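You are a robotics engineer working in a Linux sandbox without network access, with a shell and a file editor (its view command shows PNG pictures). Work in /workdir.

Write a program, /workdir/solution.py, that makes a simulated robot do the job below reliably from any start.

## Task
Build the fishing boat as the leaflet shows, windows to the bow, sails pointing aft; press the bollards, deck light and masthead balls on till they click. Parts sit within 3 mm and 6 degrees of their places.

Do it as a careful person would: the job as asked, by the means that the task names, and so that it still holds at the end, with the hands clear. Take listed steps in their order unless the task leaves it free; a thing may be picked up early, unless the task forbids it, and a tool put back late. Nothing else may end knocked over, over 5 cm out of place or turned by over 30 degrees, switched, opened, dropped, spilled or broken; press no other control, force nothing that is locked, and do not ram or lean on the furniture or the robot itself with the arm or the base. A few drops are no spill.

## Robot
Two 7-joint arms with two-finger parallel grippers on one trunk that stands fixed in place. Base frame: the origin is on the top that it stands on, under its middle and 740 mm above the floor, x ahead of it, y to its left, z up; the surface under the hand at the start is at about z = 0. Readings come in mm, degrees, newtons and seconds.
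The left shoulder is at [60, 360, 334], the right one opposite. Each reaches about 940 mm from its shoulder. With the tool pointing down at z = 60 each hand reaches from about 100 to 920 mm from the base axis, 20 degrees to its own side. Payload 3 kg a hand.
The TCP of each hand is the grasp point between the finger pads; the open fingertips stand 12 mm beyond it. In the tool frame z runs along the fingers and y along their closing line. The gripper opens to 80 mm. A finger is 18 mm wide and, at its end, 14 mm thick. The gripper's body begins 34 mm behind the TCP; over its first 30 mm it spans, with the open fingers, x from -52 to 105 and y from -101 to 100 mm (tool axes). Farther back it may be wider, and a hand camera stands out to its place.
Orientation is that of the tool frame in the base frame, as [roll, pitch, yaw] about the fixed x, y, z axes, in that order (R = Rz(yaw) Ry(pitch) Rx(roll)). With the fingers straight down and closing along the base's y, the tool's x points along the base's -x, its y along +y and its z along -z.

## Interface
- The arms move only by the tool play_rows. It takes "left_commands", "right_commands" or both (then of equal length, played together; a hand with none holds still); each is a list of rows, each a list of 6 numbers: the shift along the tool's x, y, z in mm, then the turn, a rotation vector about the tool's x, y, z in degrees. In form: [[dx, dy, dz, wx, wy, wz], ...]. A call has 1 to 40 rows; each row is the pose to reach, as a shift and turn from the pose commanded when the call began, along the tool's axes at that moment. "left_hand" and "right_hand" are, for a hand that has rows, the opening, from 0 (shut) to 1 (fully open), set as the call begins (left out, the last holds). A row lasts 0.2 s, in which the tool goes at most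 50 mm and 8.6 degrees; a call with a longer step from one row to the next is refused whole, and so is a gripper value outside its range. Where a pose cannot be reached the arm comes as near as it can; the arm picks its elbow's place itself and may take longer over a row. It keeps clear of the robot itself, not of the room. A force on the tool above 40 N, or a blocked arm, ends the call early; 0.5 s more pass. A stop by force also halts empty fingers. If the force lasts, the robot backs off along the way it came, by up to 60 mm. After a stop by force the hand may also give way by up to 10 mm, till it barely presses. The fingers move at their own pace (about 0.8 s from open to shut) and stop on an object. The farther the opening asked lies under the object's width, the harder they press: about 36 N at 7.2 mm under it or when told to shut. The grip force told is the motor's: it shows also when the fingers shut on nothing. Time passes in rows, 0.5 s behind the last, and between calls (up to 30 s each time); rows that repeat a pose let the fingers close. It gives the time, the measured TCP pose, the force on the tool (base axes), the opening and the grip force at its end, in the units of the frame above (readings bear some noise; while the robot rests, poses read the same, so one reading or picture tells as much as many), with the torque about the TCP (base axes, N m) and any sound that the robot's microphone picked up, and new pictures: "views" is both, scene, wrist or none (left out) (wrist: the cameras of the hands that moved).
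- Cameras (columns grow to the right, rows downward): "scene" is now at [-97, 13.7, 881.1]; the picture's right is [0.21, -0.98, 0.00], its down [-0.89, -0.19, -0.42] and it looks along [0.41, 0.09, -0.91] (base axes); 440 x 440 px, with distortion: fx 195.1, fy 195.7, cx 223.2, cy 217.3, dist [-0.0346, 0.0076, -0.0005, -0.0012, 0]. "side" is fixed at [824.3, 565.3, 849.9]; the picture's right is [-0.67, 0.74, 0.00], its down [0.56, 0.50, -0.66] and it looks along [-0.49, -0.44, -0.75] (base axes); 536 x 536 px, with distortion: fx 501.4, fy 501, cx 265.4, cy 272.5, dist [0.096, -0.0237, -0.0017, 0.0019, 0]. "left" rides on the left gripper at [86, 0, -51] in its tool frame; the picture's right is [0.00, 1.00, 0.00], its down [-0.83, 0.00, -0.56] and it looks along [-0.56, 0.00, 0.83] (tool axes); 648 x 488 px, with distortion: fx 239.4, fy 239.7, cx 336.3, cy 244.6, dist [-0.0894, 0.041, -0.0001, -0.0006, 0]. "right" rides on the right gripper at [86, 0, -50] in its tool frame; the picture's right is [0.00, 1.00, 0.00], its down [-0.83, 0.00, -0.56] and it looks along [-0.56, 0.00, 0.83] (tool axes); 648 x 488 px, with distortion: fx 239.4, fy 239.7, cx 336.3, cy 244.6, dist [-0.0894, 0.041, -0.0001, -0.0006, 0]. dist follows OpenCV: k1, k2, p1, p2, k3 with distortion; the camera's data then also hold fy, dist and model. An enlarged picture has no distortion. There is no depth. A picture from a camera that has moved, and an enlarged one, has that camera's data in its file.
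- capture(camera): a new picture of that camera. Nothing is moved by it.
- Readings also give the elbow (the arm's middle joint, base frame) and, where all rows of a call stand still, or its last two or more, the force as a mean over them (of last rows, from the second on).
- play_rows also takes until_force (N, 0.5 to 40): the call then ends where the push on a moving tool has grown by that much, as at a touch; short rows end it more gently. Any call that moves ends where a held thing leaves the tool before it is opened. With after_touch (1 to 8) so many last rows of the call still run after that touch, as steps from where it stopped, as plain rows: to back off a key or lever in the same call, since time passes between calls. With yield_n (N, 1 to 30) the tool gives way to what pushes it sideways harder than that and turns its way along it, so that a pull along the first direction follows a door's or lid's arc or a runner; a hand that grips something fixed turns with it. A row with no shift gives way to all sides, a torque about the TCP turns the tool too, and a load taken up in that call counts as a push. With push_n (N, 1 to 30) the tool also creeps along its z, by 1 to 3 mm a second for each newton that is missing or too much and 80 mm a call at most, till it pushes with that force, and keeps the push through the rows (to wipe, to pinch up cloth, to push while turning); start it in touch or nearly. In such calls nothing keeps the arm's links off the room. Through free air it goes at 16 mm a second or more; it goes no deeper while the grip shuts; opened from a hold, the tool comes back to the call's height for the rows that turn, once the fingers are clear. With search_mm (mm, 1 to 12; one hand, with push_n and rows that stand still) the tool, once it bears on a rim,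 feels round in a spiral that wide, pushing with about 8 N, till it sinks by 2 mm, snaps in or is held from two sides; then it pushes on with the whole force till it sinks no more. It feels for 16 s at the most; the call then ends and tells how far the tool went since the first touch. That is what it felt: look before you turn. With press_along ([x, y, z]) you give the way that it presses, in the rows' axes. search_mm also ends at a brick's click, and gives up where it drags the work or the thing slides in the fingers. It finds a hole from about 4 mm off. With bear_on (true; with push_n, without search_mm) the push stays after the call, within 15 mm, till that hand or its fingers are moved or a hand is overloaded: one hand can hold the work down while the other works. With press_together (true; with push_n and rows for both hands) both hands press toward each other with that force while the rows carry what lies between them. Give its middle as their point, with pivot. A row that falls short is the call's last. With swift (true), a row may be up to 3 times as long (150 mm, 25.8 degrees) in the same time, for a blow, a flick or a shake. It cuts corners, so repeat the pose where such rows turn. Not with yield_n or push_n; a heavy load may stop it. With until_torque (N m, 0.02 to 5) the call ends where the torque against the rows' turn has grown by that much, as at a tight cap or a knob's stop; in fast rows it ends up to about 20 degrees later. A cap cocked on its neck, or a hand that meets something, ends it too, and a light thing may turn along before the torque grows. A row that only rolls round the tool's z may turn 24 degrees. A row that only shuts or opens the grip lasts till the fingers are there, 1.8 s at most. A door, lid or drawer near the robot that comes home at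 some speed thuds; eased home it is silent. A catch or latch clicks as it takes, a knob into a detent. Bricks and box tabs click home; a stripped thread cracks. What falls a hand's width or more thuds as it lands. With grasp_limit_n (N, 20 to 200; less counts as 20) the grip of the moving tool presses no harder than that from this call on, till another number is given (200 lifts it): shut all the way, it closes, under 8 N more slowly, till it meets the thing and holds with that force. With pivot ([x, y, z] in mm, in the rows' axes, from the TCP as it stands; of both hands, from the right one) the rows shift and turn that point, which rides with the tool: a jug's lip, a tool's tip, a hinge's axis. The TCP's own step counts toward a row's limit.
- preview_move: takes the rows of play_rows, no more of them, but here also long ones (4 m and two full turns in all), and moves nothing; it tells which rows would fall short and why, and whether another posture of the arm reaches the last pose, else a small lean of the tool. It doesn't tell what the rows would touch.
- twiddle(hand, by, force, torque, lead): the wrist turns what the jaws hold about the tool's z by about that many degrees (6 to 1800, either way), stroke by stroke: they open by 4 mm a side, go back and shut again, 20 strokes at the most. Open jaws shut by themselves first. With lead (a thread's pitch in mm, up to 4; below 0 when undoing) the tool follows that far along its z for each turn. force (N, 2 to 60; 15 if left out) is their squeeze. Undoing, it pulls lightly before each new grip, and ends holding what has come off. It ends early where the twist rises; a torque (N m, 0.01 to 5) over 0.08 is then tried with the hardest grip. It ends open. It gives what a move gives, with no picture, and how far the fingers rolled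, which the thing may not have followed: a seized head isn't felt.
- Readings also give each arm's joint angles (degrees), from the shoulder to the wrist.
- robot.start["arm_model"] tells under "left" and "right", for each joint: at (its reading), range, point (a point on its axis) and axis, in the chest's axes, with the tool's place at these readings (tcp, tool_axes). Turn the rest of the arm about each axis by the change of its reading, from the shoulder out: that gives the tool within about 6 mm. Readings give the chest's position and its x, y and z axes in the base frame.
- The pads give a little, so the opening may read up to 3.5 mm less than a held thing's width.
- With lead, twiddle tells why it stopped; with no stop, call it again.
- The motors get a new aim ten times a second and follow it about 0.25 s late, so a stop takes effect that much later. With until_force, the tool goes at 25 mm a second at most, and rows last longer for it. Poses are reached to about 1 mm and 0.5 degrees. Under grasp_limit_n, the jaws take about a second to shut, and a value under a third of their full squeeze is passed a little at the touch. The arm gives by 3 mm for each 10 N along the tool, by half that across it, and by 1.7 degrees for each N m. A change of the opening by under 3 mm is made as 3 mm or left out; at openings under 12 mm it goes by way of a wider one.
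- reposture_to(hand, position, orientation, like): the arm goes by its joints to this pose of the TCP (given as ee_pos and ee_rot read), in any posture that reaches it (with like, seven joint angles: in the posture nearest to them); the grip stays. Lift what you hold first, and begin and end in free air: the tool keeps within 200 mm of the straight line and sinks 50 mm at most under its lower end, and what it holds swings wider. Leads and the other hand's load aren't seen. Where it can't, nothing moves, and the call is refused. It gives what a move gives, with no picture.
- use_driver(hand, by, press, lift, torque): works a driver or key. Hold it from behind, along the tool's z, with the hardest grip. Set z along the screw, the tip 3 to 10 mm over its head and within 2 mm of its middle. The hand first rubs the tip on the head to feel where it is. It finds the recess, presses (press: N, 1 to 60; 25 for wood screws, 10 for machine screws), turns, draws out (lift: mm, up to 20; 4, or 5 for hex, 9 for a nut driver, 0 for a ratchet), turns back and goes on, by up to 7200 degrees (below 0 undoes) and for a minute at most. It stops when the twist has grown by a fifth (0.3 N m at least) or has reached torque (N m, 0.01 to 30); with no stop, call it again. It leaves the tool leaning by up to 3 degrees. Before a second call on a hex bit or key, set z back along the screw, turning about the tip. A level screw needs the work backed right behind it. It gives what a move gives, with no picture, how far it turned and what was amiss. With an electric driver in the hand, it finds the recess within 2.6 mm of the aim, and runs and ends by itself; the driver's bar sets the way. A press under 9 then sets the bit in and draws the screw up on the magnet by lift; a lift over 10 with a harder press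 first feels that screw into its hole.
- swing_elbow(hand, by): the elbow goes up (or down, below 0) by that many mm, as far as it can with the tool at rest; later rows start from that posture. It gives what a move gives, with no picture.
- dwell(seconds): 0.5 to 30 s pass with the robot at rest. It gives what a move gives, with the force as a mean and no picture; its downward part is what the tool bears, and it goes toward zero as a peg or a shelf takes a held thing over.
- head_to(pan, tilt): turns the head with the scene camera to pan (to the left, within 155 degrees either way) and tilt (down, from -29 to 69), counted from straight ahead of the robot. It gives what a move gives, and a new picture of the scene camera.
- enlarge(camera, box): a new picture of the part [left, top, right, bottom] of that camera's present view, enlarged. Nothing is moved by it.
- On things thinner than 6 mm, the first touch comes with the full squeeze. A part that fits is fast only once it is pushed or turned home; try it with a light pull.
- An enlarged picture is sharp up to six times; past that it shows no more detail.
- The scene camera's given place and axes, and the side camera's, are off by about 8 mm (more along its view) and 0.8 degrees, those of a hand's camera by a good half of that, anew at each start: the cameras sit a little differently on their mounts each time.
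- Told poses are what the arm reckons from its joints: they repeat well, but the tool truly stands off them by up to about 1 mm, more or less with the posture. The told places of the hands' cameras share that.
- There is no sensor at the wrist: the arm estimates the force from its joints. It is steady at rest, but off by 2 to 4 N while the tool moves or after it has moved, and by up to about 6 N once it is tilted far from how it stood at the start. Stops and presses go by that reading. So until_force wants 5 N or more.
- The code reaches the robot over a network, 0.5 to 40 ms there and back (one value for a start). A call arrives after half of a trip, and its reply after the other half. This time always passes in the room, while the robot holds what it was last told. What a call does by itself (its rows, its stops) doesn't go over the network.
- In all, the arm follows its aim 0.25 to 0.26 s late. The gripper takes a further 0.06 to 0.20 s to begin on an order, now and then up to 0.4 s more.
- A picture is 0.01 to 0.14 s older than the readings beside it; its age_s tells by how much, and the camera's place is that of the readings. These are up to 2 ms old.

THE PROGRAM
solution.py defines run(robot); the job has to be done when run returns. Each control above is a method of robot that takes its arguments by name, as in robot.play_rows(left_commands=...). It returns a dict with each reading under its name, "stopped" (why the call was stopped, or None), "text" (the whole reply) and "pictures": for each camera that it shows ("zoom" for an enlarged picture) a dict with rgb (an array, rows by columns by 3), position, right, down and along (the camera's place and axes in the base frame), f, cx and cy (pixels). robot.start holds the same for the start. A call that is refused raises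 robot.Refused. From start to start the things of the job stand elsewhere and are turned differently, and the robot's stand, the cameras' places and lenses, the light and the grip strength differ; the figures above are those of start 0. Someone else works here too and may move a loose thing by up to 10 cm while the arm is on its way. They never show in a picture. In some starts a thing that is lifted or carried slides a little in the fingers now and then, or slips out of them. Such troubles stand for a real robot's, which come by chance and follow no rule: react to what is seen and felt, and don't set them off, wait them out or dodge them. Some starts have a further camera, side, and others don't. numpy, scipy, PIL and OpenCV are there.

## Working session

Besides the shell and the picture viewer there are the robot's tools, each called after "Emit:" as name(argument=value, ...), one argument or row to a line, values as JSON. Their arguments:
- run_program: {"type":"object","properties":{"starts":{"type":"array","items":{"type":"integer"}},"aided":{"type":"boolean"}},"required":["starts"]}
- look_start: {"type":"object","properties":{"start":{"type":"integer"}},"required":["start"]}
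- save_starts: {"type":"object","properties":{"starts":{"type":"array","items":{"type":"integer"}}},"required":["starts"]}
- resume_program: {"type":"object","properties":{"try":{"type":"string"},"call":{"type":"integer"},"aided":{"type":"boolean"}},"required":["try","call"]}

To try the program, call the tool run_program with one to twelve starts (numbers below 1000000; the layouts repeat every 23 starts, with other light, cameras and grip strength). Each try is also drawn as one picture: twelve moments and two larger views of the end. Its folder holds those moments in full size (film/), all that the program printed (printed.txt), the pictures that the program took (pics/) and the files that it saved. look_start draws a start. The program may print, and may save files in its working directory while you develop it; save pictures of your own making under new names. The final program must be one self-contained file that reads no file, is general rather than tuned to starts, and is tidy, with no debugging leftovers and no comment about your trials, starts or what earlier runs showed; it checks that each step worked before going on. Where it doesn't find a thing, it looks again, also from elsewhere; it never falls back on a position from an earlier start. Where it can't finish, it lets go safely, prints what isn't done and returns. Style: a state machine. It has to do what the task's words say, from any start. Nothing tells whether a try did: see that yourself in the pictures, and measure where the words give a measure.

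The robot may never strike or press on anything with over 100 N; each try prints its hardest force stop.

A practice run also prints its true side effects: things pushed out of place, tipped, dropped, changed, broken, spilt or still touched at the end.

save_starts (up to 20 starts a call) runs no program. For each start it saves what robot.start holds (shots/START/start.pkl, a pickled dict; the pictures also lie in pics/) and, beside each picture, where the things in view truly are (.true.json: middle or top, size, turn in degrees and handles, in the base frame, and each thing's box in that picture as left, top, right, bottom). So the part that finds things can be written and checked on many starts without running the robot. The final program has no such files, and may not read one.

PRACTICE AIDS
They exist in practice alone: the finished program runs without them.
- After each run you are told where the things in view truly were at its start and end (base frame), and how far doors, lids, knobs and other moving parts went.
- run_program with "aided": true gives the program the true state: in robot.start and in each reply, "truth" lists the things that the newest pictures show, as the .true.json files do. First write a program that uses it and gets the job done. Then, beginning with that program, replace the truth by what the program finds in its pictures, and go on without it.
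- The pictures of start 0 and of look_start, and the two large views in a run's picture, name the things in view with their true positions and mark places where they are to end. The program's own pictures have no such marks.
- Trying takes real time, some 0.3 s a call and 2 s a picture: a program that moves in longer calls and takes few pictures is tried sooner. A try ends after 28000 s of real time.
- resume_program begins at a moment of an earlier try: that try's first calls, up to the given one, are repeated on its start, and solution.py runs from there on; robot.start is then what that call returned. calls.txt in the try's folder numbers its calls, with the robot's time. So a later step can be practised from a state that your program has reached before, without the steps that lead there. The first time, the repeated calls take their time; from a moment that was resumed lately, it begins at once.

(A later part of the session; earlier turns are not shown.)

```bash
cd /workdir && cat > dev/pr3.py <<'E'
import sys; A=sys.argv[1:]; sys.argv=['x']; exec(open('/workdir/dev/replay.py').read().split("if __name__")[0])
import re,collections
D=pickle.load(open(glob.glob(f'/workdir/runs/{A[0]}_*/probe.pkl')[0],'rb'))
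W=World(pickle.load(open('/workdir/shots/0/start.pkl','rb')))
base=W.bases[W.arms[0]]; tree=cKDTree(carry(base.pose,base.shape.surface(4)))
def desc(arm,P):
    sp=arm.hand_spheres(30); c=carry(P,sp[:,1:4]); d=tree.query(c)[0]-sp[:,4]; ax=np.linalg.norm(c[:,:2]-[60,-360],axis=1)-sp[:,4]
    return 'slant %2.0f base %3.0f %s axis %3.0f z%3.0f table %3.0f'%(slant(P),d.min(),sp[d.argmin(),1:4].round().astype(int).tolist(),ax.min(),c[ax.argmin(),2],(c[:,2]-sp[:,4]).min()),d.min()
rows=[];no=[]
for name,p,yaw,tilt,roll,text in D:
    arm=[a for a in W.arms if a.name==name][0]
    P=tool_pose(p,yaw,tilt)@nudge([0,0,0,roll,0,0]); m=re.search(r'turned by (\[.*?\])',text)
    s,d=desc(arm,P); no.append((-d,name[0],p,yaw,tilt,roll,s,re.search(r'row 1: (.*?);',text).group(1)))
    if m:
        Q=frame(p,rotation=spin(eval(m.group(1)))@P[:3,:3]); s,d=desc(arm,Q); rows.append((d,name[0],p[:2],yaw,tilt,roll,m.group(1),s))
for r in sorted(rows)[:12]+sorted(rows)[-3:]: _print(*r[1:])
_print('refused')
for r in sorted(no)[:10]: _print(*r[1:])
E
python3 dev/pr3.py 017
```

```text
r (90, -233) 120 30 15 [-26.0, 3.0, -15.0] slant 52 base   7 [6, 26, 9] axis 102 z120 table   3
r (90, -233) 120 40 0 [-13.0, 2.0, -7.0] slant 51 base   7 [6, 26, 9] axis 105 z 20 table   1
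r (90, -233) 120 30 -15 [-6.0, 11.0, -8.0] slant 41 base  12 [6, 26, 9] axis 100 z104 table  -6
r (90, -233) 90 40 0 [-11.0, -8.0, 7.0] slant 52 base  13 [6, 26, 9] axis  94 z119 table   2
l (90, -233) 120 40 0 [-12.0, 20.0, -19.0] slant 49 base  13 [6, 26, 9] axis 109 z112 table  -5
r (90, -233) 90 30 -15 [-21.0, -16.0, 15.0] slant 52 base  14 [6, 26, 9] axis  96 z120 table   3
l (90, -233) 90 30 -15 [-20.0, -16.0, 15.0] slant 51 base  14 [6, 26, 9] axis  94 z120 table   3
r (90, -233) 90 20 0 [-30.0, 0.0, 0.0] slant 50 base  16 [6, 26, 9] axis  95 z120 table   5
l (90, -233) 120 30 -15 [-28.0, 8.0, -6.0] slant 62 base  16 [6, 18, 9] axis 111 z 30 table -21
l (90, -233) 270 -20 0 [-15.0, 0.0, 0.0] slant 35 base  17 [-6, -26, 9] axis 111 z 83 table  -8
r (90, -233) 270 -20 0 [-15.0, 0.0, 0.0] slant 35 base  17 [-6, -26, 9] axis 111 z 83 table  -8
l (90, -233) 270 0 -18 [-29.0, 0.0, -9.0] slant 35 base  17 [-6, -26, 9] axis 104 z 76 table  -3
r (190, -363) 180 0 -18 [0.0, 29.0, -9.0] slant 35 base  39 [-42, 10, -50] axis 107 z 82 table  -3
l (190, -363) 150 -20 0 [-24.0, 14.0, 10.0] slant 35 base  39 [-42, 10, -50] axis 108 z 78 table  -6
r (190, -363) 180 0 18 [0.0, 29.0, 9.0] slant 35 base  40 [-42, -10, -50] axis 108 z 82 table  -3
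refused
l (190, -363, 18) 180 -20 0 slant 20 base  27 [-42, 0, -50] axis  95 z 88 table   4 the arm would meet the robot's body
r (190, -363, 18) 180 -20 0 slant 20 base  27 [-42, 0, -50] axis  95 z 88 table   4 joint 4, 7 at its end (1 is at the shoulder)
l (190, -363, 18) 210 -20 0 slant 20 base  25 [-42, -10, -50] axis  94 z 79 table   4 the arm would meet the robot's body
r (190, -363, 18) 210 -20 0 slant 20 base  25 [-42, -10, -50] axis  94 z 79 table   4 the arm would meet the robot's body
l (190, -363, 18) 150 -20 0 slant 20 base  25 [-42, 10, -50] axis  94 z 79 table   4 the arm would meet the other arm
r (190, -363, 18) 150 -20 0 slant 20 base  25 [-42, 10, -50] axis  94 z 79 table   4 the arm would meet the robot's body
l (90, -233, 18) 30 30 15 slant 33 base  22 [6, -18, 9] axis  92 z108 table  -1 the arm would meet the robot's body
r (90, -233, 18) 30 30 15 slant 33 base  22 [6, -18, 9] axis  92 z108 table  -1 joint 2, 4 at its end (1 is at the shoulder)
l (190, -363, 18) 300 30 15 slant 33 base  20 [10, -93, -42] axis  89 z 79 table  -1 the arm would meet the other arm
r (190, -363, 18) 300 30 15 slant 33 base  20 [10, -93, -42] axis  89 z 79 table  -1 the arm would meet the robot's body
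```

```bash
cd /workdir && cat >> dev/pr3.py <<'E'
_print(collections.Counter((r[1],r[2]) for r in rows))
pts={'tip':[(0,0,12)],'fing':[(0,y,z) for y in(-40,40) for z in (0,-30)],'palm':[(0,y,-60) for y in np.linspace(-80,80,9)],'stub':[(-40,0,-55)],'cam':[(86,0,-52)],'l7':[(0,0,-130)]}
def feats(P): return [np.linalg.norm(carry(P,v)[:,:2]-[60,-360],axis=1).min() for v in pts.values()]
pos=[];neg=[]
for name,p,yaw,tilt,roll,text in D:
    P=tool_pose(p,yaw,tilt)@nudge([0,0,0,roll,0,0]); m=re.search(r'turned by (\[.*?\])',text)
    if name=='right':
        neg.append([*feats(P),p[0],yaw,tilt,roll])
    if m: pos.append([*feats(frame(p,rotation=spin(eval(m.group(1)))@P[:3,:3])),p[0]])
pos=np.array(pos); neg=np.array(neg); _print(list(pts)); _print('min pos',pos.min(0)); 
for k in range(1,6): _print(list(pts)[k],pos[np.argsort(pos[:,k])[:3]].round().tolist())
ok=np.all(neg[:,2:6]>=pos.min(0)[2:6]-3,1); _print(neg[ok].round())
E
python3 dev/pr3.py 017 | tail -n +27
```

```text
Counter({('r', (190, -363)): 24, ('r', (90, -233)): 20, ('l', (90, -233)): 15, ('l', (190, -363)): 14, ('r', (166, -383)): 6})
['tip', 'fing', 'palm', 'stub', 'cam', 'l7']
min pos [ 97.5 105.  126.  120.6 111.9 179.1  90. ]
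fing [[123.0, 105.0, 147.0, 182.0, 145.0, 232.0, 90.0], [97.0, 107.0, 162.0, 173.0, 128.0, 229.0, 166.0], [100.0, 107.0, 152.0, 125.0, 202.0, 207.0, 166.0]]
palm [[126.0, 120.0, 126.0, 127.0, 224.0, 196.0, 190.0], [126.0, 120.0, 126.0, 127.0, 224.0, 196.0, 190.0], [126.0, 115.0, 126.0, 123.0, 221.0, 179.0, 190.0]]
stub [[100.0, 111.0, 149.0, 121.0, 206.0, 201.0, 166.0], [125.0, 127.0, 157.0, 121.0, 229.0, 193.0, 90.0], [125.0, 128.0, 150.0, 123.0, 229.0, 190.0, 90.0]]
cam [[99.0, 111.0, 159.0, 176.0, 112.0, 219.0, 166.0], [122.0, 130.0, 172.0, 197.0, 113.0, 225.0, 90.0], [122.0, 122.0, 169.0, 195.0, 114.0, 227.0, 90.0]]
l7 [[126.0, 115.0, 126.0, 123.0, 221.0, 179.0, 190.0], [125.0, 118.0, 138.0, 123.0, 224.0, 184.0, 190.0], [125.0, 114.0, 141.0, 124.0, 222.0, 189.0, 190.0]]
[[125. 105. 129. 182. 111. 197.  90.  30.  40.   0.]
 [124. 110. 133. 186. 116. 199.  90.  30.  30.  15.]
 [125. 107. 134. 184. 109. 200.  90. 120.  40.   0.]
 [124. 112. 137. 187. 113. 200.  90. 120.  30. -15.]]
```

```bash
cd /workdir && cat > dev/x6.py <<'E'
import pickle,time
def run(robot):
    W=World(robot.start); hands={a.name:Hand(robot,W,a) for a in W.arms}; W.unknown=70
    park=np.array([0,-45,0,105,0,120,-45.])
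    for h in hands.values(): h.travel(park)
    out=[]; t0=time.time()
    def probe(h,centre,way,az,tilt,roll,z=22,d0=200,d1=84):
        u=frame(yaw=way)[:3,0]; yaw=way+az+(0 if tilt>0 else 180)
        poses=[tool_pose(np.r_[centre,z]+d*u,yaw,tilt)@nudge([0,0,0,roll,0,0]) for d in np.linspace(d0,d1,30)]
        P0=shifted(poses[0],25*u+110*UP)
        i,q=h.arm.postures(poses[15][None]); q=q[h.arm.slack(q)>6]
        if not len(q): return
        W.unknown=-100; room=W.arm_room(h.arm,q,h.arm.spheres[h.arm.spheres[:,0]<6]); W.unknown=70
        for q in q[np.argsort(awkwardness(h.arm,q)-room/3)][:40:8]:
            for P in [poses[8],poses[0],*(shifted(poses[0],s*(25*u+110*UP)) for s in(.25,.5,.75,1))]: q=h.arm.follow(q,P[None])[0]
            if not h.arm.slack(q)>4: continue
            try: h.travel(q); break
            except Blocked as e: pass
        else: return
        rows=[[float(v) for v in(*(inverse(h.pose)@P)[:3,3],*spin_of(inverse(h.pose)@P))] for P in poses]
        r=robot.preview_move(**{h.name+'_commands':rows})
        out.append((h.name,centre,way,az,tilt,roll,h.opening,poses,{k.name:v for k,v in W.postures.items()},r['text']))
        pickle.dump(out,open('probe.pkl','wb'))
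    R,L=hands['right'],hands['left']
    R.play([[0.]*6],30); L.play([[0.]*6],30)
    for way in (0,75):
        for az,tilt,roll in itertools.product((-45,0,45),(-22,40,58),(0,)): probe(R,(60,-360),way,az,tilt,roll)
    for az,tilt,roll in itertools.product((-25,25),(55,),(-15,15)): probe(R,(60,-360),0,az,tilt,roll)
    R.travel(park); R.travel(np.array([-80,-45,0,105,0,120,-45.]))
    for way in (15,75):
        for az,tilt,roll in itertools.product((0,45),(-22,0,25,58),(0,)): probe(L,(60,-360),way,az,tilt,roll)
    probe(L,(60,-360),60,90,0,0,d0=260,d1=144)
    L.play([[0.]*6],80); probe(L,(60,-360),75,0,58,0); probe(L,(60,-360),75,45,58,0); L.play([[0.]*6],30)
    for way in (0,60,100):
        for az,tilt,roll in itertools.product((0,),(-22,0,25,58),(0,)): probe(L,(0,0),way,az,tilt,roll,d0=146,d1=30)
    print(len(out),time.time()-t0)
E
python3 build.py dev/x6.py
```

```text
(no output)
```

Emit:
run_program(
  starts=[11],
  aided=true,
)

```text
start 11: the program crashed; ended at 9 s after 6 calls; force stops 0; side effects: none; picture: runs/018_start11/film.png
truly, at the start (base frame, mm): boat hull middle [258.0, 48.0, 68.0], turned -89.0 degrees; deckhouse middle [443.0, -336.0, 13.0], turned -78.0 degrees; wheelhouse middle [249.0, -294.0, 16.0], turned -93.0 degrees; cabin roof middle [521.0, -177.0, 8.0], turned 100.0 degrees; red side lamp middle [390.0, 169.0, 9.0], turned -25.0 degrees; green side lamp middle [391.0, 92.0, 9.0], turned 151.0 degrees; smokestack middle [412.0, -151.0, 23.0], turned -150.0 degrees; teal fish load middle [390.0, -63.0, 12.0], turned 108.0 degrees; orange fish load middle [355.0, -172.0, 12.0], turned 10.0 degrees; winch drum middle [155.0, -72.0, 11.0], turned 137.0 degrees; mast middle [338.0, 399.0, 82.0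], turned -87.0 degrees; orange sail middle [266.0, 431.0, 54.0], turned -87.0 degrees; mast middle [330.0, 549.0, 82.0], turned -87.0 degrees; white sail middle [260.0, 535.0, 48.0], turned -87.0 degrees; mast collar middle [498.0, 440.0, 8.0], turned 72.0 degrees; deck light middle [298.0, -392.0, 8.0], turned -27.0 degrees
truly, at the end (base frame, mm): boat hull middle [258.0, 48.0, 68.0], turned -89.0 degrees; deckhouse middle [443.0, -336.0, 13.0], turned -78.0 degrees; wheelhouse middle [249.0, -294.0, 16.0], turned -93.0 degrees; cabin roof middle [521.0, -177.0, 8.0], turned 100.0 degrees; red side lamp middle [390.0, 169.0, 9.0], turned -25.0 degrees; green side lamp middle [391.0, 92.0, 9.0], turned 151.0 degrees; smokestack middle [412.0, -151.0, 23.0], turned -150.0 degrees; teal fish load middle [390.0, -63.0, 12.0], turned 108.0 degrees; orange fish load middle [355.0, -172.0, 12.0], turned 10.0 degrees; winch drum middle [155.0, -72.0, 11.0], turned 137.0 degrees; mast middle [338.0, 399.0, 82.0], turned -87.0 degrees; orange sail middle [266.0, 431.0, 54.0], turned -87.0 degrees; mast middle [330.0, 549.0, 82.0], turned -87.0 degrees; white sail middle [260.0, 535.0, 48.0], turned -87.0 degrees; mast collar middle [498.0, 440.0, 8.0], turned 72.0 degrees; deck light middle [298.0, -392.0, 8.0], turned -27.0 degrees
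Traceback (most recent call last):
  File "solution.py", line 2199, in run
    for az,tilt,roll in itertools.product((-45,0,45),(-22,40,58),(0,)): probe(R,(60,-360),way,az,tilt,roll)
                                                                        ~~~~~^^^^^^^^^^^^^^^^^^^^^^^^^^^^^^
  File "solution.py", line 2185, in probe
    W.unknown=-100; room=W.arm_room(h.arm,q,h.arm.spheres[h.arm.spheres[:,0]<6]); W.unknown=70
                         ~~~~~~~~~~^^^^^^^^^^^^^^^^^^^^^^^^^^^^^^^^^^^^^^^^^^^^^
  File "solution.py", line 921, in arm_room
    separation(centres[:, hand], spheres[hand, 4], centres[:, fore], spheres[fore, 4] - 4).min((1, 2))]
    ~~~~~~~~~~~~~~~~~~~~~~~~~~~~~~~~~~~~~~~~~~~~~~~~~~~~~~~~~~~~~~~~~~~~~~~~~~~~~~~~~~~~~~~~~~^^^^^^^^
ValueError: zero-size array to reduction operation minimum which has no identity
```

```bash
cd /workdir && sed -i 's/h.arm.spheres\[h.arm.spheres\[:,0\]<6\]/h.arm.spheres[(h.arm.spheres[:,0]<6)|(h.arm.spheres[:,3]<-115)]/' dev/x6.py && python3 build.py dev/x6.py && cat > dev/dry2.py <<'E'
import pickle,sys,runpy,os
class Dry:
    class Refused(Exception): pass
    def __init__(s,n):
        s.start=pickle.load(open(f'/workdir/shots/{n}/start.pkl','rb')); s.r={k:v for k,v in s.start.items() if k!='pictures'}
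    def reposture_to(s,hand,position,orientation,like):
        s.r=dict(s.r); s.r[hand+'_ee_pos']=position; s.r[hand+'_ee_rot']=orientation; s.r[hand+'_joint angles']=like; s.r['stopped']=None; return s.r
    def play_rows(s,**k): return s.r
    def preview_move(s,**k): return dict(text='')
os.chdir('/tmp'); runpy.run_path('/workdir/solution.py')['run'](Dry(11))
E
time python3 dev/dry2.py
```

```text
40 7.126482963562012
real	0m7.589s
user	0m7.643s
sys	0m0.140s
```

```bash
cd /workdir && ls && wc -l src/*.py && cat dev/x6.py && tail -5 solution.py
```

```text
bak
build.py
dev
mont.py
pics
runs
shots
solution.py
src
start0
v
    74 src/a_geometry.py
   147 src/b_shapes.py
   246 src/c_vision.py
   146 src/d_kit.py
   158 src/e_arm.py
   183 src/f_world.py
   256 src/g_plan.py
   168 src/h_hand.py
    21 src/head.py
   414 src/i_scout.py
   350 src/j_builder.py
  2163 total
import pickle,time
def run(robot):
    W=World(robot.start); hands={a.name:Hand(robot,W,a) for a in W.arms}; W.unknown=70
    park=np.array([0,-45,0,105,0,120,-45.])
    for h in hands.values(): h.travel(park)
    out=[]; t0=time.time()
    def probe(h,centre,way,az,tilt,roll,z=22,d0=200,d1=84):
        u=frame(yaw=way)[:3,0]; yaw=way+az+(0 if tilt>0 else 180)
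        poses=[tool_pose(np.r_[centre,z]+d*u,yaw,tilt)@nudge([0,0,0,roll,0,0]) for d in np.linspace(d0,d1,30)]
        P0=shifted(poses[0],25*u+110*UP)
        i,q=h.arm.postures(poses[15][None]); q=q[h.arm.slack(q)>6]
        if not len(q): return
        W.unknown=-100; room=W.arm_room(h.arm,q,h.arm.spheres[(h.arm.spheres[:,0]<6)|(h.arm.spheres[:,3]<-115)]); W.unknown=70
        for q in q[np.argsort(awkwardness(h.arm,q)-room/3)][:40:8]:
            for P in [poses[8],poses[0],*(shifted(poses[0],s*(25*u+110*UP)) for s in(.25,.5,.75,1))]: q=h.arm.follow(q,P[None])[0]
            if not h.arm.slack(q)>4: continue
            try: h.travel(q); break
            except Blocked as e: pass
        else: return
        rows=[[float(v) for v in(*(inverse(h.pose)@P)[:3,3],*spin_of(inverse(h.pose)@P))] for P in poses]
        r=robot.preview_move(**{h.name+'_commands':rows})
        out.append((h.name,centre,way,az,tilt,roll,h.opening,poses,{k.name:v for k,v in W.postures.items()},r['text']))
        pickle.dump(out,open('probe.pkl','wb'))
    R,L=hands['right'],hands['left']
    R.play([[0.]*6],30); L.play([[0.]*6],30)
    for way in (0,75):
        for az,tilt,roll in itertools.product((-45,0,45),(-22,40,58),(0,)): probe(R,(60,-360),way,az,tilt,roll)
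    for az,tilt,roll in itertools.product((-25,25),(55,),(-15,15)): probe(R,(60,-360),0,az,tilt,roll)
    R.travel(park); R.travel(np.array([-80,-45,0,105,0,120,-45.]))
    for way in (15,75):
        for az,tilt,roll in itertools.product((0,45),(-22,0,25,58),(0,)): probe(L,(60,-360),way,az,tilt,roll)
    probe(L,(60,-360),60,90,0,0,d0=260,d1=144)
    L.play([[0.]*6],80); probe(L,(60,-360),75,0,58,0); probe(L,(60,-360),75,45,58,0); L.play([[0.]*6],30)
    for way in (0,60,100):
        for az,tilt,roll in itertools.product((0,),(-22,0,25,58),(0,)): probe(L,(0,0),way,az,tilt,roll,d0=146,d1=30)
    print(len(out),time.time()-t0)
    probe(L,(60,-360),60,90,0,0,d0=260,d1=144)
    L.play([[0.]*6],80); probe(L,(60,-360),75,0,58,0); probe(L,(60,-360),75,45,58,0); L.play([[0.]*6],30)
    for way in (0,60,100):
        for az,tilt,roll in itertools.product((0,),(-22,0,25,58),(0,)): probe(L,(0,0),way,az,tilt,roll,d0=146,d1=30)
    print(len(out),time.time()-t0)
```

```bash
cd /workdir && cat src/head.py src/a_geometry.py src/b_shapes.py src/d_kit.py
```

```text
"""Builds the toy fishing boat with two arms.

Every part is a small solid model. The hand cameras find the parts by colour, and measure them by fitting the
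models' edges to the pictures. A planner picks hand, grip and postures that keep clear of everything seen. A state
machine (Builder) takes the parts in the leaflet's order and checks each one before it goes on.
Units: mm, degrees, newtons. Poses are 4x4 matrices in the robot's base frame.
"""

import enum
import functools
import itertools
import math
from dataclasses import dataclass, field

import cv2
import numpy as np
from scipy import ndimage
from scipy.optimize import least_squares
from scipy.sparse.csgraph import dijkstra
from scipy.spatial import cKDTree
from scipy.spatial.transform import Rotation
# ---------------------------------------------------------------- geometry

UP = np.array([0.0, 0.0, 1.0])


def frame(xyz=(0, 0, 0), yaw=0.0, rotation=None):
    """A 4x4 pose from a position and a yaw in degrees, or a rotation matrix."""
    pose = np.eye(4)
    c, s = math.cos(math.radians(yaw)), math.sin(math.radians(yaw))
    pose[:3, :3] = [[c, -s, 0], [s, c, 0], [0, 0, 1]] if rotation is None else rotation
    pose[:3, 3] = xyz
    return pose


def spin(degrees):
    """The rotation matrix of a rotation vector."""
    return Rotation.from_rotvec(degrees, degrees=True).as_matrix()


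def spin_of(rotation):
    """The rotation vector of a rotation matrix or pose."""
    return Rotation.from_matrix(rotation[:3, :3]).as_rotvec(degrees=True)


def nudge(six):
    """The pose made of a shift and a rotation vector."""
    return frame(six[:3], rotation=spin(six[3:6]))


def shifted(pose, by):
    """The pose moved along the base axes."""
    return frame(by) @ pose


def inverse(pose):
    return frame(-pose[:3, 3] @ pose[:3, :3], rotation=pose[:3, :3].T)


def carry(pose, points):
    """Points taken from a pose's own axes into its parent's."""
    return np.asarray(points, float) @ pose[:3, :3].T + pose[:3, 3]


def unit(vectors):
    vectors = np.asarray(vectors, float)
    return vectors / np.maximum(np.linalg.norm(vectors, axis=-1, keepdims=True), 1e-9)


def wrap(degrees, period=360.0):
    return (degrees + period / 2) % period - period / 2


def yaw_of(pose):
    return math.degrees(math.atan2(pose[1, 0], pose[0, 0]))


def lean_of(pose):
    """The angle between a pose's z axis and the vertical."""
    return math.degrees(math.acos(np.clip(pose[2, 2], -1, 1)))


def gap(a, b):
    """The distance between the origins of two poses."""
    return float(np.linalg.norm(a[:3, 3] - b[:3, 3]))


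def grid(*axes):
    return np.stack(np.meshgrid(*axes, indexing="ij"), -1).reshape(-1, len(axes))


def span(reach, step):
    """Values from -reach to reach that include zero."""
    count = int(math.ceil(reach / step - 1e-9))
    return np.arange(-count, count + 1) * float(step)

# ---------------------------------------------------------------- solid models


def circle(radius, z, x=0.0, y=0.0, count=32):
    angle = np.arange(count) * 2 * math.pi / count
    return np.c_[x + radius * np.cos(angle), y + radius * np.sin(angle), np.full(count, float(z))]


def rectangle(length, width, z, x=0.0, y=0.0):
    return np.array([[x + a * length / 2, y + b * width / 2, z] for a, b in ((1, 1), (-1, 1), (-1, -1), (1, -1))])


def lathe(profile, x=0.0, y=0.0):
    """A convex solid of revolution, as a stack of rings, from (radius, z) pairs."""
    return np.array([circle(radius, z, x, y) for radius, z in profile])


def block(length, width, bottom, top, x=0.0, y=0.0):
    return np.array([rectangle(length, width, bottom, x, y), rectangle(length, width, top, x, y)])


def prism(polygon, bottom, top):
    """An upright solid over a convex polygon of (x, y) corners."""
    return np.array([[[x, y, z] for x, y in polygon] for z in (bottom, top)], float)


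def plate(polygon, near, far):
    """A solid between two values of y, over a convex polygon of (x, z) corners."""
    return prism(polygon, near, far)[..., [0, 2, 1]]


class Shape:
    """Convex solids, each a stack of rings, and closed lines (marks) drawn on them.

    Cameras look for the edges of the solids and for the marks; `plain` solids only hide things and take up room.
    """

    def __init__(self, solids=(), marks=(), plain=(), step=1.0, grain=2.5):
        self.solids = [*solids, *plain]
        self.grain = grain
        self.corners = np.concatenate([rings.reshape(-1, 3) for rings in self.solids])
        self.low, self.high = self.corners.min(0), self.corners.max(0)
        self.middle, self.radius = (self.low + self.high) / 2, np.linalg.norm(self.high - self.low) / 2
        self.planes = []
        edges = [self._add_solid(rings) for rings in self.solids][:len(solids)]
        edges += [(line, np.roll(line, -1, 0), 0 * line, 0 * line) for line in marks]
        if edges:
            start, end, face_a, face_b = (np.concatenate(column) for column in zip(*edges))
            count = self.samples(np.linalg.norm(end - start, axis=1), step)
            edge = np.repeat(np.arange(len(start)), count)
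            along = np.concatenate([(np.arange(n) + 0.5) / n for n in count])
            self.points = start[edge] + along[:, None] * (end - start)[edge]
            self.tangents = unit(end - start)[edge]
            self.face_a, self.face_b = face_a[edge], face_b[edge]
            self.crease = np.sum(self.face_a * self.face_b, 1) < math.cos(math.radians(40))

    @staticmethod
    def samples(lengths, step):
        return np.maximum(1, np.round(lengths / step)).astype(int)

    def _add_solid(self, rings):
        """Notes the solid's bounding planes; returns its edges, with the normals of the two faces at each."""
        ahead = np.roll(rings, -1, 1)
        middle = rings.mean((0, 1))
        sides = unit(np.cross(ahead[1:] - rings[:-1], rings[1:] - ahead[:-1]))
        sides *= np.sign(np.sum(sides * (rings[1:] - middle), -1, keepdims=True))
        cap = unit(np.cross(rings[0] - rings[0].mean(0), ahead[0] - rings[0].mean(0)).sum(0))
        cap = np.tile(cap * np.sign(cap @ (rings[-1, 0] - rings[0, 0])), (1, rings.shape[1], 1))
        normals = np.concatenate([sides.reshape(-1, 3), -cap[0, :1], cap[0, :1]])
        corners = rings.reshape(-1, 3)
        radius = np.linalg.norm(corners - middle, axis=1).max()
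        self.planes.append((normals, (corners @ normals.T).max(0), middle, radius))
        faces = np.concatenate([-cap, sides, cap])
        pairs = ((rings, rings[:-1]), (ahead, rings[1:]), (faces[:-1], np.roll(sides, 1, 1)), (faces[1:], sides))
        return [np.concatenate([a.reshape(-1, 3), b.reshape(-1, 3)]) for a, b in pairs]

    def outline(self, eye):
        """Indices of the edge points that are a rim or a crease from this eye (in the shape's axes)."""
        rays = eye - self.points
        a, b = np.sum(rays * self.face_a, 1), np.sum(rays * self.face_b, 1)
        return np.flatnonzero((a * b < 0) | (self.crease & (a >= 0) & (b >= 0)))

    def hides(self, eye, points, margin=-0.15):
        """Which points lie behind or inside the shape, grown by the margin."""
        hidden = np.zeros(len(points), bool)
        rays = eye - points
        directions = unit(rays)
        for normals, offsets, middle, radius in self.planes:
            along = directions @ (eye - middle)
            near = np.flatnonzero((np.sum((eye - middle) ** 2) - along ** 2 < (radius + abs(margin)) ** 2) & ~hidden)
            if len(near):
                rate = rays[near] @ normals.T
                rate[np.abs(rate) < 1e-9] = 1e-9
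                reach = (offsets + margin - points[near] @ normals.T) / rate
                enters = np.where(rate < 0, reach, 0).max(1).clip(0)
                hidden[near] = enters < np.where(rate > 0, reach, 1).min(1)
        return hidden

    def surface(self, spacing):
        """Points about that far apart on all faces."""
        found = []
        for rings in self.solids:
            ends = [np.tile(ring.mean(0), (1, len(ring), 1)) for ring in rings[[0, -1]]]
            stack = np.concatenate([ends[0], rings, ends[1]])
            for a, b in itertools.pairwise(stack):
                strips = np.linspace(a, b, 2 + int(np.linalg.norm(a - b, axis=1).max() / spacing))
                ahead = np.roll(strips, -1, 1)
                found.append(np.linspace(strips, ahead, 2 + int(np.abs(strips - ahead).max() / spacing)).reshape(-1, 3))
        found = np.concatenate(found)
        return found[np.unique(np.round(found / (0.7 * spacing)), axis=0, return_index=True)[1]]

    def _tree(self):
        return cKDTree(self.surface(self.grain))

    def distance(self, points, reach):
        """From each point to the surface; infinite where that is beyond the point's reach."""
        out = np.full(len(points), np.inf)
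        near = np.sum(np.maximum(np.abs(points - self.middle) - (self.high - self.middle), 0) ** 2, 1) < reach ** 2
        if near.any():
            out[near] = self._tree.query(points[near], distance_upper_bound=reach[near].max())[0]
        return out


@dataclass
class Beads:
    """Spheres that stand in for an arm where it hides things."""

    centres: np.ndarray
    radii: np.ndarray

    def hides(self, eye, points, margin=0.0):
        to, radii = self.centres - eye, self.radii + 2 + margin
        outside = np.linalg.norm(to, axis=1) > radii
        to, radii = to[outside], radii[outside]
        along = np.clip(unit(points - eye) @ to.T, 0, np.linalg.norm(points - eye, axis=1)[:, None])
        return np.any(np.sum(to ** 2, 1) - along ** 2 < radii ** 2, 1)


def screened(eye, points, screens, margin=0.0):
    """Which points the screens, given as (shape, pose), hide from the eye."""
    hidden = np.zeros(len(points), bool)
    for shape, pose in screens:
        into = inverse(pose)
        hidden[~hidden] = shape.hides(carry(into, eye), carry(into, points[~hidden]), margin)
    return hidden

# ---------------------------------------------------------------- the kit, and the leaflet's steps
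# A part's own axes: z up from its underside, x towards the bow once it is fitted.

DECK = 62.0
DECK_WIDTHS = [(-180.8, 41.2), (-160, 44.9), (-140, 48.05), (-120, 50.55), (-100, 52.65), (-80, 54.3), (-60, 55.4),
               (-40, 56.1), (-20, 56.45), (0, 56.5), (20, 56.2), (40, 55.2), (60, 53.35), (80, 50.3), (100, 45.5),
               (120, 38.75), (140, 29.8), (160, 18.1), (170, 11.2), (182.6, 1.5)]
DECK_EDGE = np.array(DECK_WIDTHS + [(x, -y) for x, y in DECK_WIDTHS[::-1]])
RAIL_EDGE = DECK_EDGE * [1.009, 1.0] + np.sign(DECK_EDGE) * [0.0, 1.8]
FORE_MAST, AFT_MAST, WINCH_PEG, HOLD, SQUARE_POST, ROUND_POST, STERN_PEGS = 102.6, -135.6, 140.6, 31.6, -43, -90, -164.6
RACK_TOP = 12.0


def peg(radius, bottom, top, x=0.0, y=0.0):
    return lathe([(radius, bottom), (radius, top - 0.9), (radius - 0.9, top)], x, y)


def hull_shape():
    solids = [lathe([(10.5, DECK), (10.5, 85)], FORE_MAST), lathe([(10.5, DECK), (10.5, 97)], AFT_MAST),
              peg(4, DECK, 80, WINCH_PEG), peg(4, DECK, 120, ROUND_POST), block(8, 8, DECK, 126, SQUARE_POST),
              peg(2.95, 126, 136, SQUARE_POST), peg(3, DECK, 71, STERN_PEGS, 26), peg(3, DECK, 71, STERN_PEGS, -26),
              block(79.6, 54, DECK, 69.5, HOLD)]
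    marks = [circle(5.4, 85, FORE_MAST), circle(5.4, 97, AFT_MAST), prism(DECK_EDGE, 0, DECK)[1],
             prism(RAIL_EDGE, 0, DECK)[1], *(rectangle(34.4, 46.5, 69.5, HOLD + x) for x in (19, -19))]
    return Shape(solids, marks, [prism(RAIL_EDGE, 0, DECK), block(230, 110, 0, 10)])


def rack_shape():
    sockets = [lathe([(11, RACK_TOP), (11, 37)], x, 35) for x in (75, -75)]
    pegs = [lathe([(4.5, RACK_TOP), (4.5, 62)], x, -35) for x in (75, -40)]
    return Shape([block(210, 119.4, 0, RACK_TOP - 0.6), *sockets], plain=pegs, step=2)


def wheelhouse_shape():
    sides = [rectangle(15.6, 13, y, 9, 20)[:, [0, 2, 1]] for y in (23, -23)]
    front = [rectangle(11.5, 13, 20, y, 20)[:, [2, 0, 1]] for y in (-13.6, 0, 13.6)]
    return Shape([block(40, 46, 0, 32)], [rectangle(8.9, 8.9, 32), *sides, *front])


def sail_shape(height, foot, head):
    web = plate([(-7, 6), (-foot, 7), (-head[0], head[1]), (-7, height - 2)], -1.5, 1.5)
    return Shape([lathe([(8, 0), (8, height)]), web], [circle(5.45, height)])


@dataclass(eq=False)
class Kind:
    """What parts of one make share."""

    shape: Shape
    colours: tuple = ()             # its main colour first
    period: float = 0.0             # a turn that leaves it looking the same; 0: it is round
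    widths: tuple = ()              # between the fingers when they close along its y and, if they can, its x
    holds: tuple = ()               # heights at which to grip it, the best first
    grippable: tuple = (0, 0)       # the heights between which the pads find a hold
    offsets: tuple = (0,)           # how far from its middle it may be gripped
    clicks: bool = False
    topples: bool = False           # left loose, it rather lies than stands
    reversible: bool = False        # it is the same upside down

    def rests(self):
        """The ways it can rest on a table, the likeliest first: (pose with its middle over the origin, period)."""
        ways = [((0, 0, 0), self.period), ((0, 90, 0), 360), ((180, 0, 0), self.period)]
        if self.period:
            ways += [((90, 0, 0), 360), ((-90, 0, 0), 360), ((0, -90, 0), 360)][:int(self.period) // 120]
        if self.topples or self.reversible:
            ways = ways[1::-1] if self.topples else ways[:2]
        rests = []
        for turn, period in ways:
            pose = frame(rotation=spin(turn)) @ frame(-self.shape.middle)
            rests.append((shifted(pose, -carry(pose, self.shape.corners)[:, 2].min() * UP), period))
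        return rests


def lamp(colour):
    return Kind(Shape([lathe([(6.5, 0), (6.5, 12), (4.6, 15.6), (1.5, 17)])], step=0.6), (colour,),
                widths=(13,), holds=(10.5,), grippable=(0, 12))


def fish_load(colour):
    return Kind(Shape([block(32, 44, 0, 24)], [rectangle(28.6, 40.6, 24)]), (colour, "white"), 180,
                (44, 32), (19, 22), (0, 24), (0, 6, -6))


HULL = Kind(hull_shape(), ("wood", "white", "black"), 360)
RACK = Kind(rack_shape(), ("wood", "white"), 360)
LEAFLET = Kind(Shape([plate([(0, 0), (153, 262), (156, 260), (4, 0)], -213, 213)],
                     plain=[plate([(4, 0), (156, 260), (200, 0)], -213, 213)], step=4, grain=6), ("white",), 360)
WINCH = Kind(Shape([lathe([(11, 0), (11, 3)]), lathe([(10.5, 3), (10.5, 19)]), lathe([(11, 19), (11, 22)])],
                   [circle(5.15, 22)]), ("moss", "wood", "black"), widths=(22,), holds=(13, 16), grippable=(0, 22), reversible=True)
BOLLARD = Kind(Shape([lathe([(6, 0), (6, 8)]), lathe([(6, 8), (7.5, 16), (4.5, 18)])], step=0.6), ("black",),
               widths=(15,), holds=(11, 13), grippable=(0, 16), clicks=True)
DECKHOUSE = Kind(Shape([block(90, 54, 0, 26)], [rectangle(9, 9, 26, x) for x in (23.5, -23.5)]), ("white",), 180,
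                 (54,), (20, 25), (0, 26), (8, -8, 0, 16, -16))
SMOKESTACK = Kind(Shape([lathe([(12.5, 0), (12.5, 46)]), lathe([(12.75, 27.5), (12.75, 37.6)])], [circle(4.8, 46)]),
                  ("black", "white"), widths=(25,), holds=(34, 40), grippable=(0, 46))
WHEELHOUSE = Kind(wheelhouse_shape(), ("gold", "black"), 360, (46, 40), (22, 28), (0, 32), (0, 8, -8))
ROOF = Kind(Shape([block(46, 58, 0, 8), peg(2.5, 8, 15, 0, 20.5), peg(2.5, 8, 15, 0, -20.5)], [rectangle(8.9, 8.9, 8)]),
            ("red",), 180, (58, 46), (9,), (0, 8), (0, 8, -8))
DECK_LIGHT = Kind(Shape([lathe([(8, 0), (8, 15), (5.2, 19.1), (1.5, 20)])], [circle(4, 0)], step=0.6), ("gold",),
                  widths=(16,), holds=(11, 13), grippable=(0, 15), clicks=True, topples=True)
MAST = Kind(Shape([lathe([(5, 0), (5, 130)]), peg(2.9, 130, 140)]), ("wood",),
            widths=(10,), holds=(112, 122), grippable=(0, 130))
COLLAR = Kind(Shape([peg(9.5, 0, 16)], [circle(6.3, 16)], step=0.6), ("gold", "black"),
              widths=(19,), holds=(10,), grippable=(0, 16), reversible=True)
ORANGE_SAIL = Kind(sail_shape(85, 78, (43, 71)), ("orange",), 360, (16,), (76, 82), (0, 85))
WHITE_SAIL = Kind(sail_shape(72, 56, (31, 59.5)), ("white",), 360, (16,), (66, 72), (0, 72))
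BALL = Kind(Shape([lathe([(7.4, 0), (7.4, 10.4), (5.7, 14.2), (2, 16.5)])], step=0.6), ("blue",),
            widths=(15,), holds=(10,), grippable=(0, 11), clicks=True)


@dataclass(eq=False)
class Step:
    """A part and its seat on the hull."""

    name: str
    kind: Kind
    seat: tuple                     # (x, y, z) of the part's underside, in the hull's axes
    slide: float                    # how far above its seat it meets the peg or socket
    racked: tuple = None            # where on the rack it is kept, for those that are
    on: str = None                  # the part that it is set on, if that is not the hull
    early: tuple = (0,)             # how far above its seat it may be let go, to slide down by itself


STEPS = [
    Step("winch drum", WINCH, (WINCH_PEG, 0, DECK), 18),
    Step("port bollard", BOLLARD, (STERN_PEGS, 26, DECK), 9),
    Step("starboard bollard", BOLLARD, (STERN_PEGS, -26, DECK), 9),
    Step("orange fish load", fish_load("orange"), (HOLD + 19, 0, DECK), 7.5),
    Step("teal fish load", fish_load("teal"), (HOLD - 19, 0, DECK), 7.5),
    Step("deckhouse", DECKHOUSE, ((SQUARE_POST + ROUND_POST) / 2, 0, DECK), 74),
    Step("smokestack", SMOKESTACK, (ROUND_POST, 0, 88), 32),
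    Step("wheelhouse", WHEELHOUSE, (SQUARE_POST, 0, 88), 48),
    Step("cabin roof", ROOF, (SQUARE_POST, 0, 120), 16),
    Step("deck light", DECK_LIGHT, (SQUARE_POST, 0, 128), 8),
    Step("red side lamp", lamp("red"), (SQUARE_POST, 20.5, 128), 7, on="cabin roof"),
    Step("green side lamp", lamp("green"), (SQUARE_POST, -20.5, 128), 7, on="cabin roof"),
    Step("fore mast", MAST, (FORE_MAST, 0, DECK), 23, (75, 35, RACK_TOP)),
    Step("aft mast", MAST, (AFT_MAST, 0, DECK), 35, (-75, 35, RACK_TOP)),
    Step("mast collar", COLLAR, (FORE_MAST, 0, 85), 117, on="fore mast", early=(0, 15, 30, 45, 60, 75)),
    Step("orange sail", ORANGE_SAIL, (FORE_MAST, 0, 101), 101, (75, -35, RACK_TOP), "fore mast"),
    Step("white sail", WHITE_SAIL, (AFT_MAST, 0, 97), 105, (-40, -35, RACK_TOP), "aft mast", (0, 3, 6, 10)),
    Step("fore masthead ball", BALL, (FORE_MAST, 0, 192), 10, on="fore mast"),
    Step("aft masthead ball", BALL, (AFT_MAST, 0, 192), 10, on="aft mast"),
]
```

Emit:
run_program(
  starts=[11],
  aided=true,
)

```text
start 11: the program ran to its end; ended at 230 s after 165 calls; force stops 1, the hardest at 73 N; side effects: boat leaflet is still touched; picture: runs/019_start11/film.png
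truly, at the start (base frame, mm): boat hull middle [258.0, 48.0, 68.0], turned -89.0 degrees; deckhouse middle [443.0, -336.0, 13.0], turned -78.0 degrees; wheelhouse middle [249.0, -294.0, 16.0], turned -93.0 degrees; cabin roof middle [521.0, -177.0, 8.0], turned 100.0 degrees; red side lamp middle [390.0, 169.0, 9.0], turned -25.0 degrees; green side lamp middle [391.0, 92.0, 9.0], turned 151.0 degrees; smokestack middle [412.0, -151.0, 23.0], turned -150.0 degrees; teal fish load middle [390.0, -63.0, 12.0], turned 108.0 degrees; orange fish load middle [355.0, -172.0, 12.0], turned 10.0 degrees; winch drum middle [155.0, -72.0, 11.0], turned 137.0 degrees; mast middle [338.0, 399.0, 82.0], turned -87.0 degrees; orange sail middle [266.0, 431.0, 54.0], turned -87.0 degrees; mast middle [330.0, 549.0, 82.0], turned -87.0 degrees; white sail middle [260.0, 535.0, 48.0], turned -87.0 degrees; mast collar middle [498.0, 440.0, 8.0], turned 72.0 degrees; deck light middle [298.0, -392.0, 8.0], turned -27.0 degrees
truly, at the end (base frame, mm): boat hull middle [258.0, 48.0, 68.0], turned -89.0 degrees; deckhouse middle [443.0, -336.0, 13.0], turned -78.0 degrees; wheelhouse middle [249.0, -294.0, 16.0], turned -93.0 degrees; cabin roof middle [521.0, -177.0, 8.0], turned 100.0 degrees; red side lamp middle [390.0, 169.0, 9.0], turned -25.0 degrees; green side lamp middle [391.0, 92.0, 9.0], turned 151.0 degrees; smokestack middle [412.0, -151.0, 23.0], turned -150.0 degrees; teal fish load middle [390.0, -63.0, 12.0], turned 108.0 degrees; orange fish load middle [355.0, -172.0, 12.0], turned 10.0 degrees; winch drum middle [155.0, -72.0, 11.0], turned 137.0 degrees; mast middle [338.0, 399.0, 82.0], turned -87.0 degrees; orange sail middle [266.0, 431.0, 54.0],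 turned -87.0 degrees; mast middle [330.0, 549.0, 82.0], turned -87.0 degrees; white sail middle [260.0, 535.0, 48.0], turned -87.0 degrees; mast collar middle [498.0, 440.0, 8.0], turned 72.0 degrees; deck light middle [298.0, -392.0, 8.0], turned -27.0 degrees
33 270.2337896823883
```

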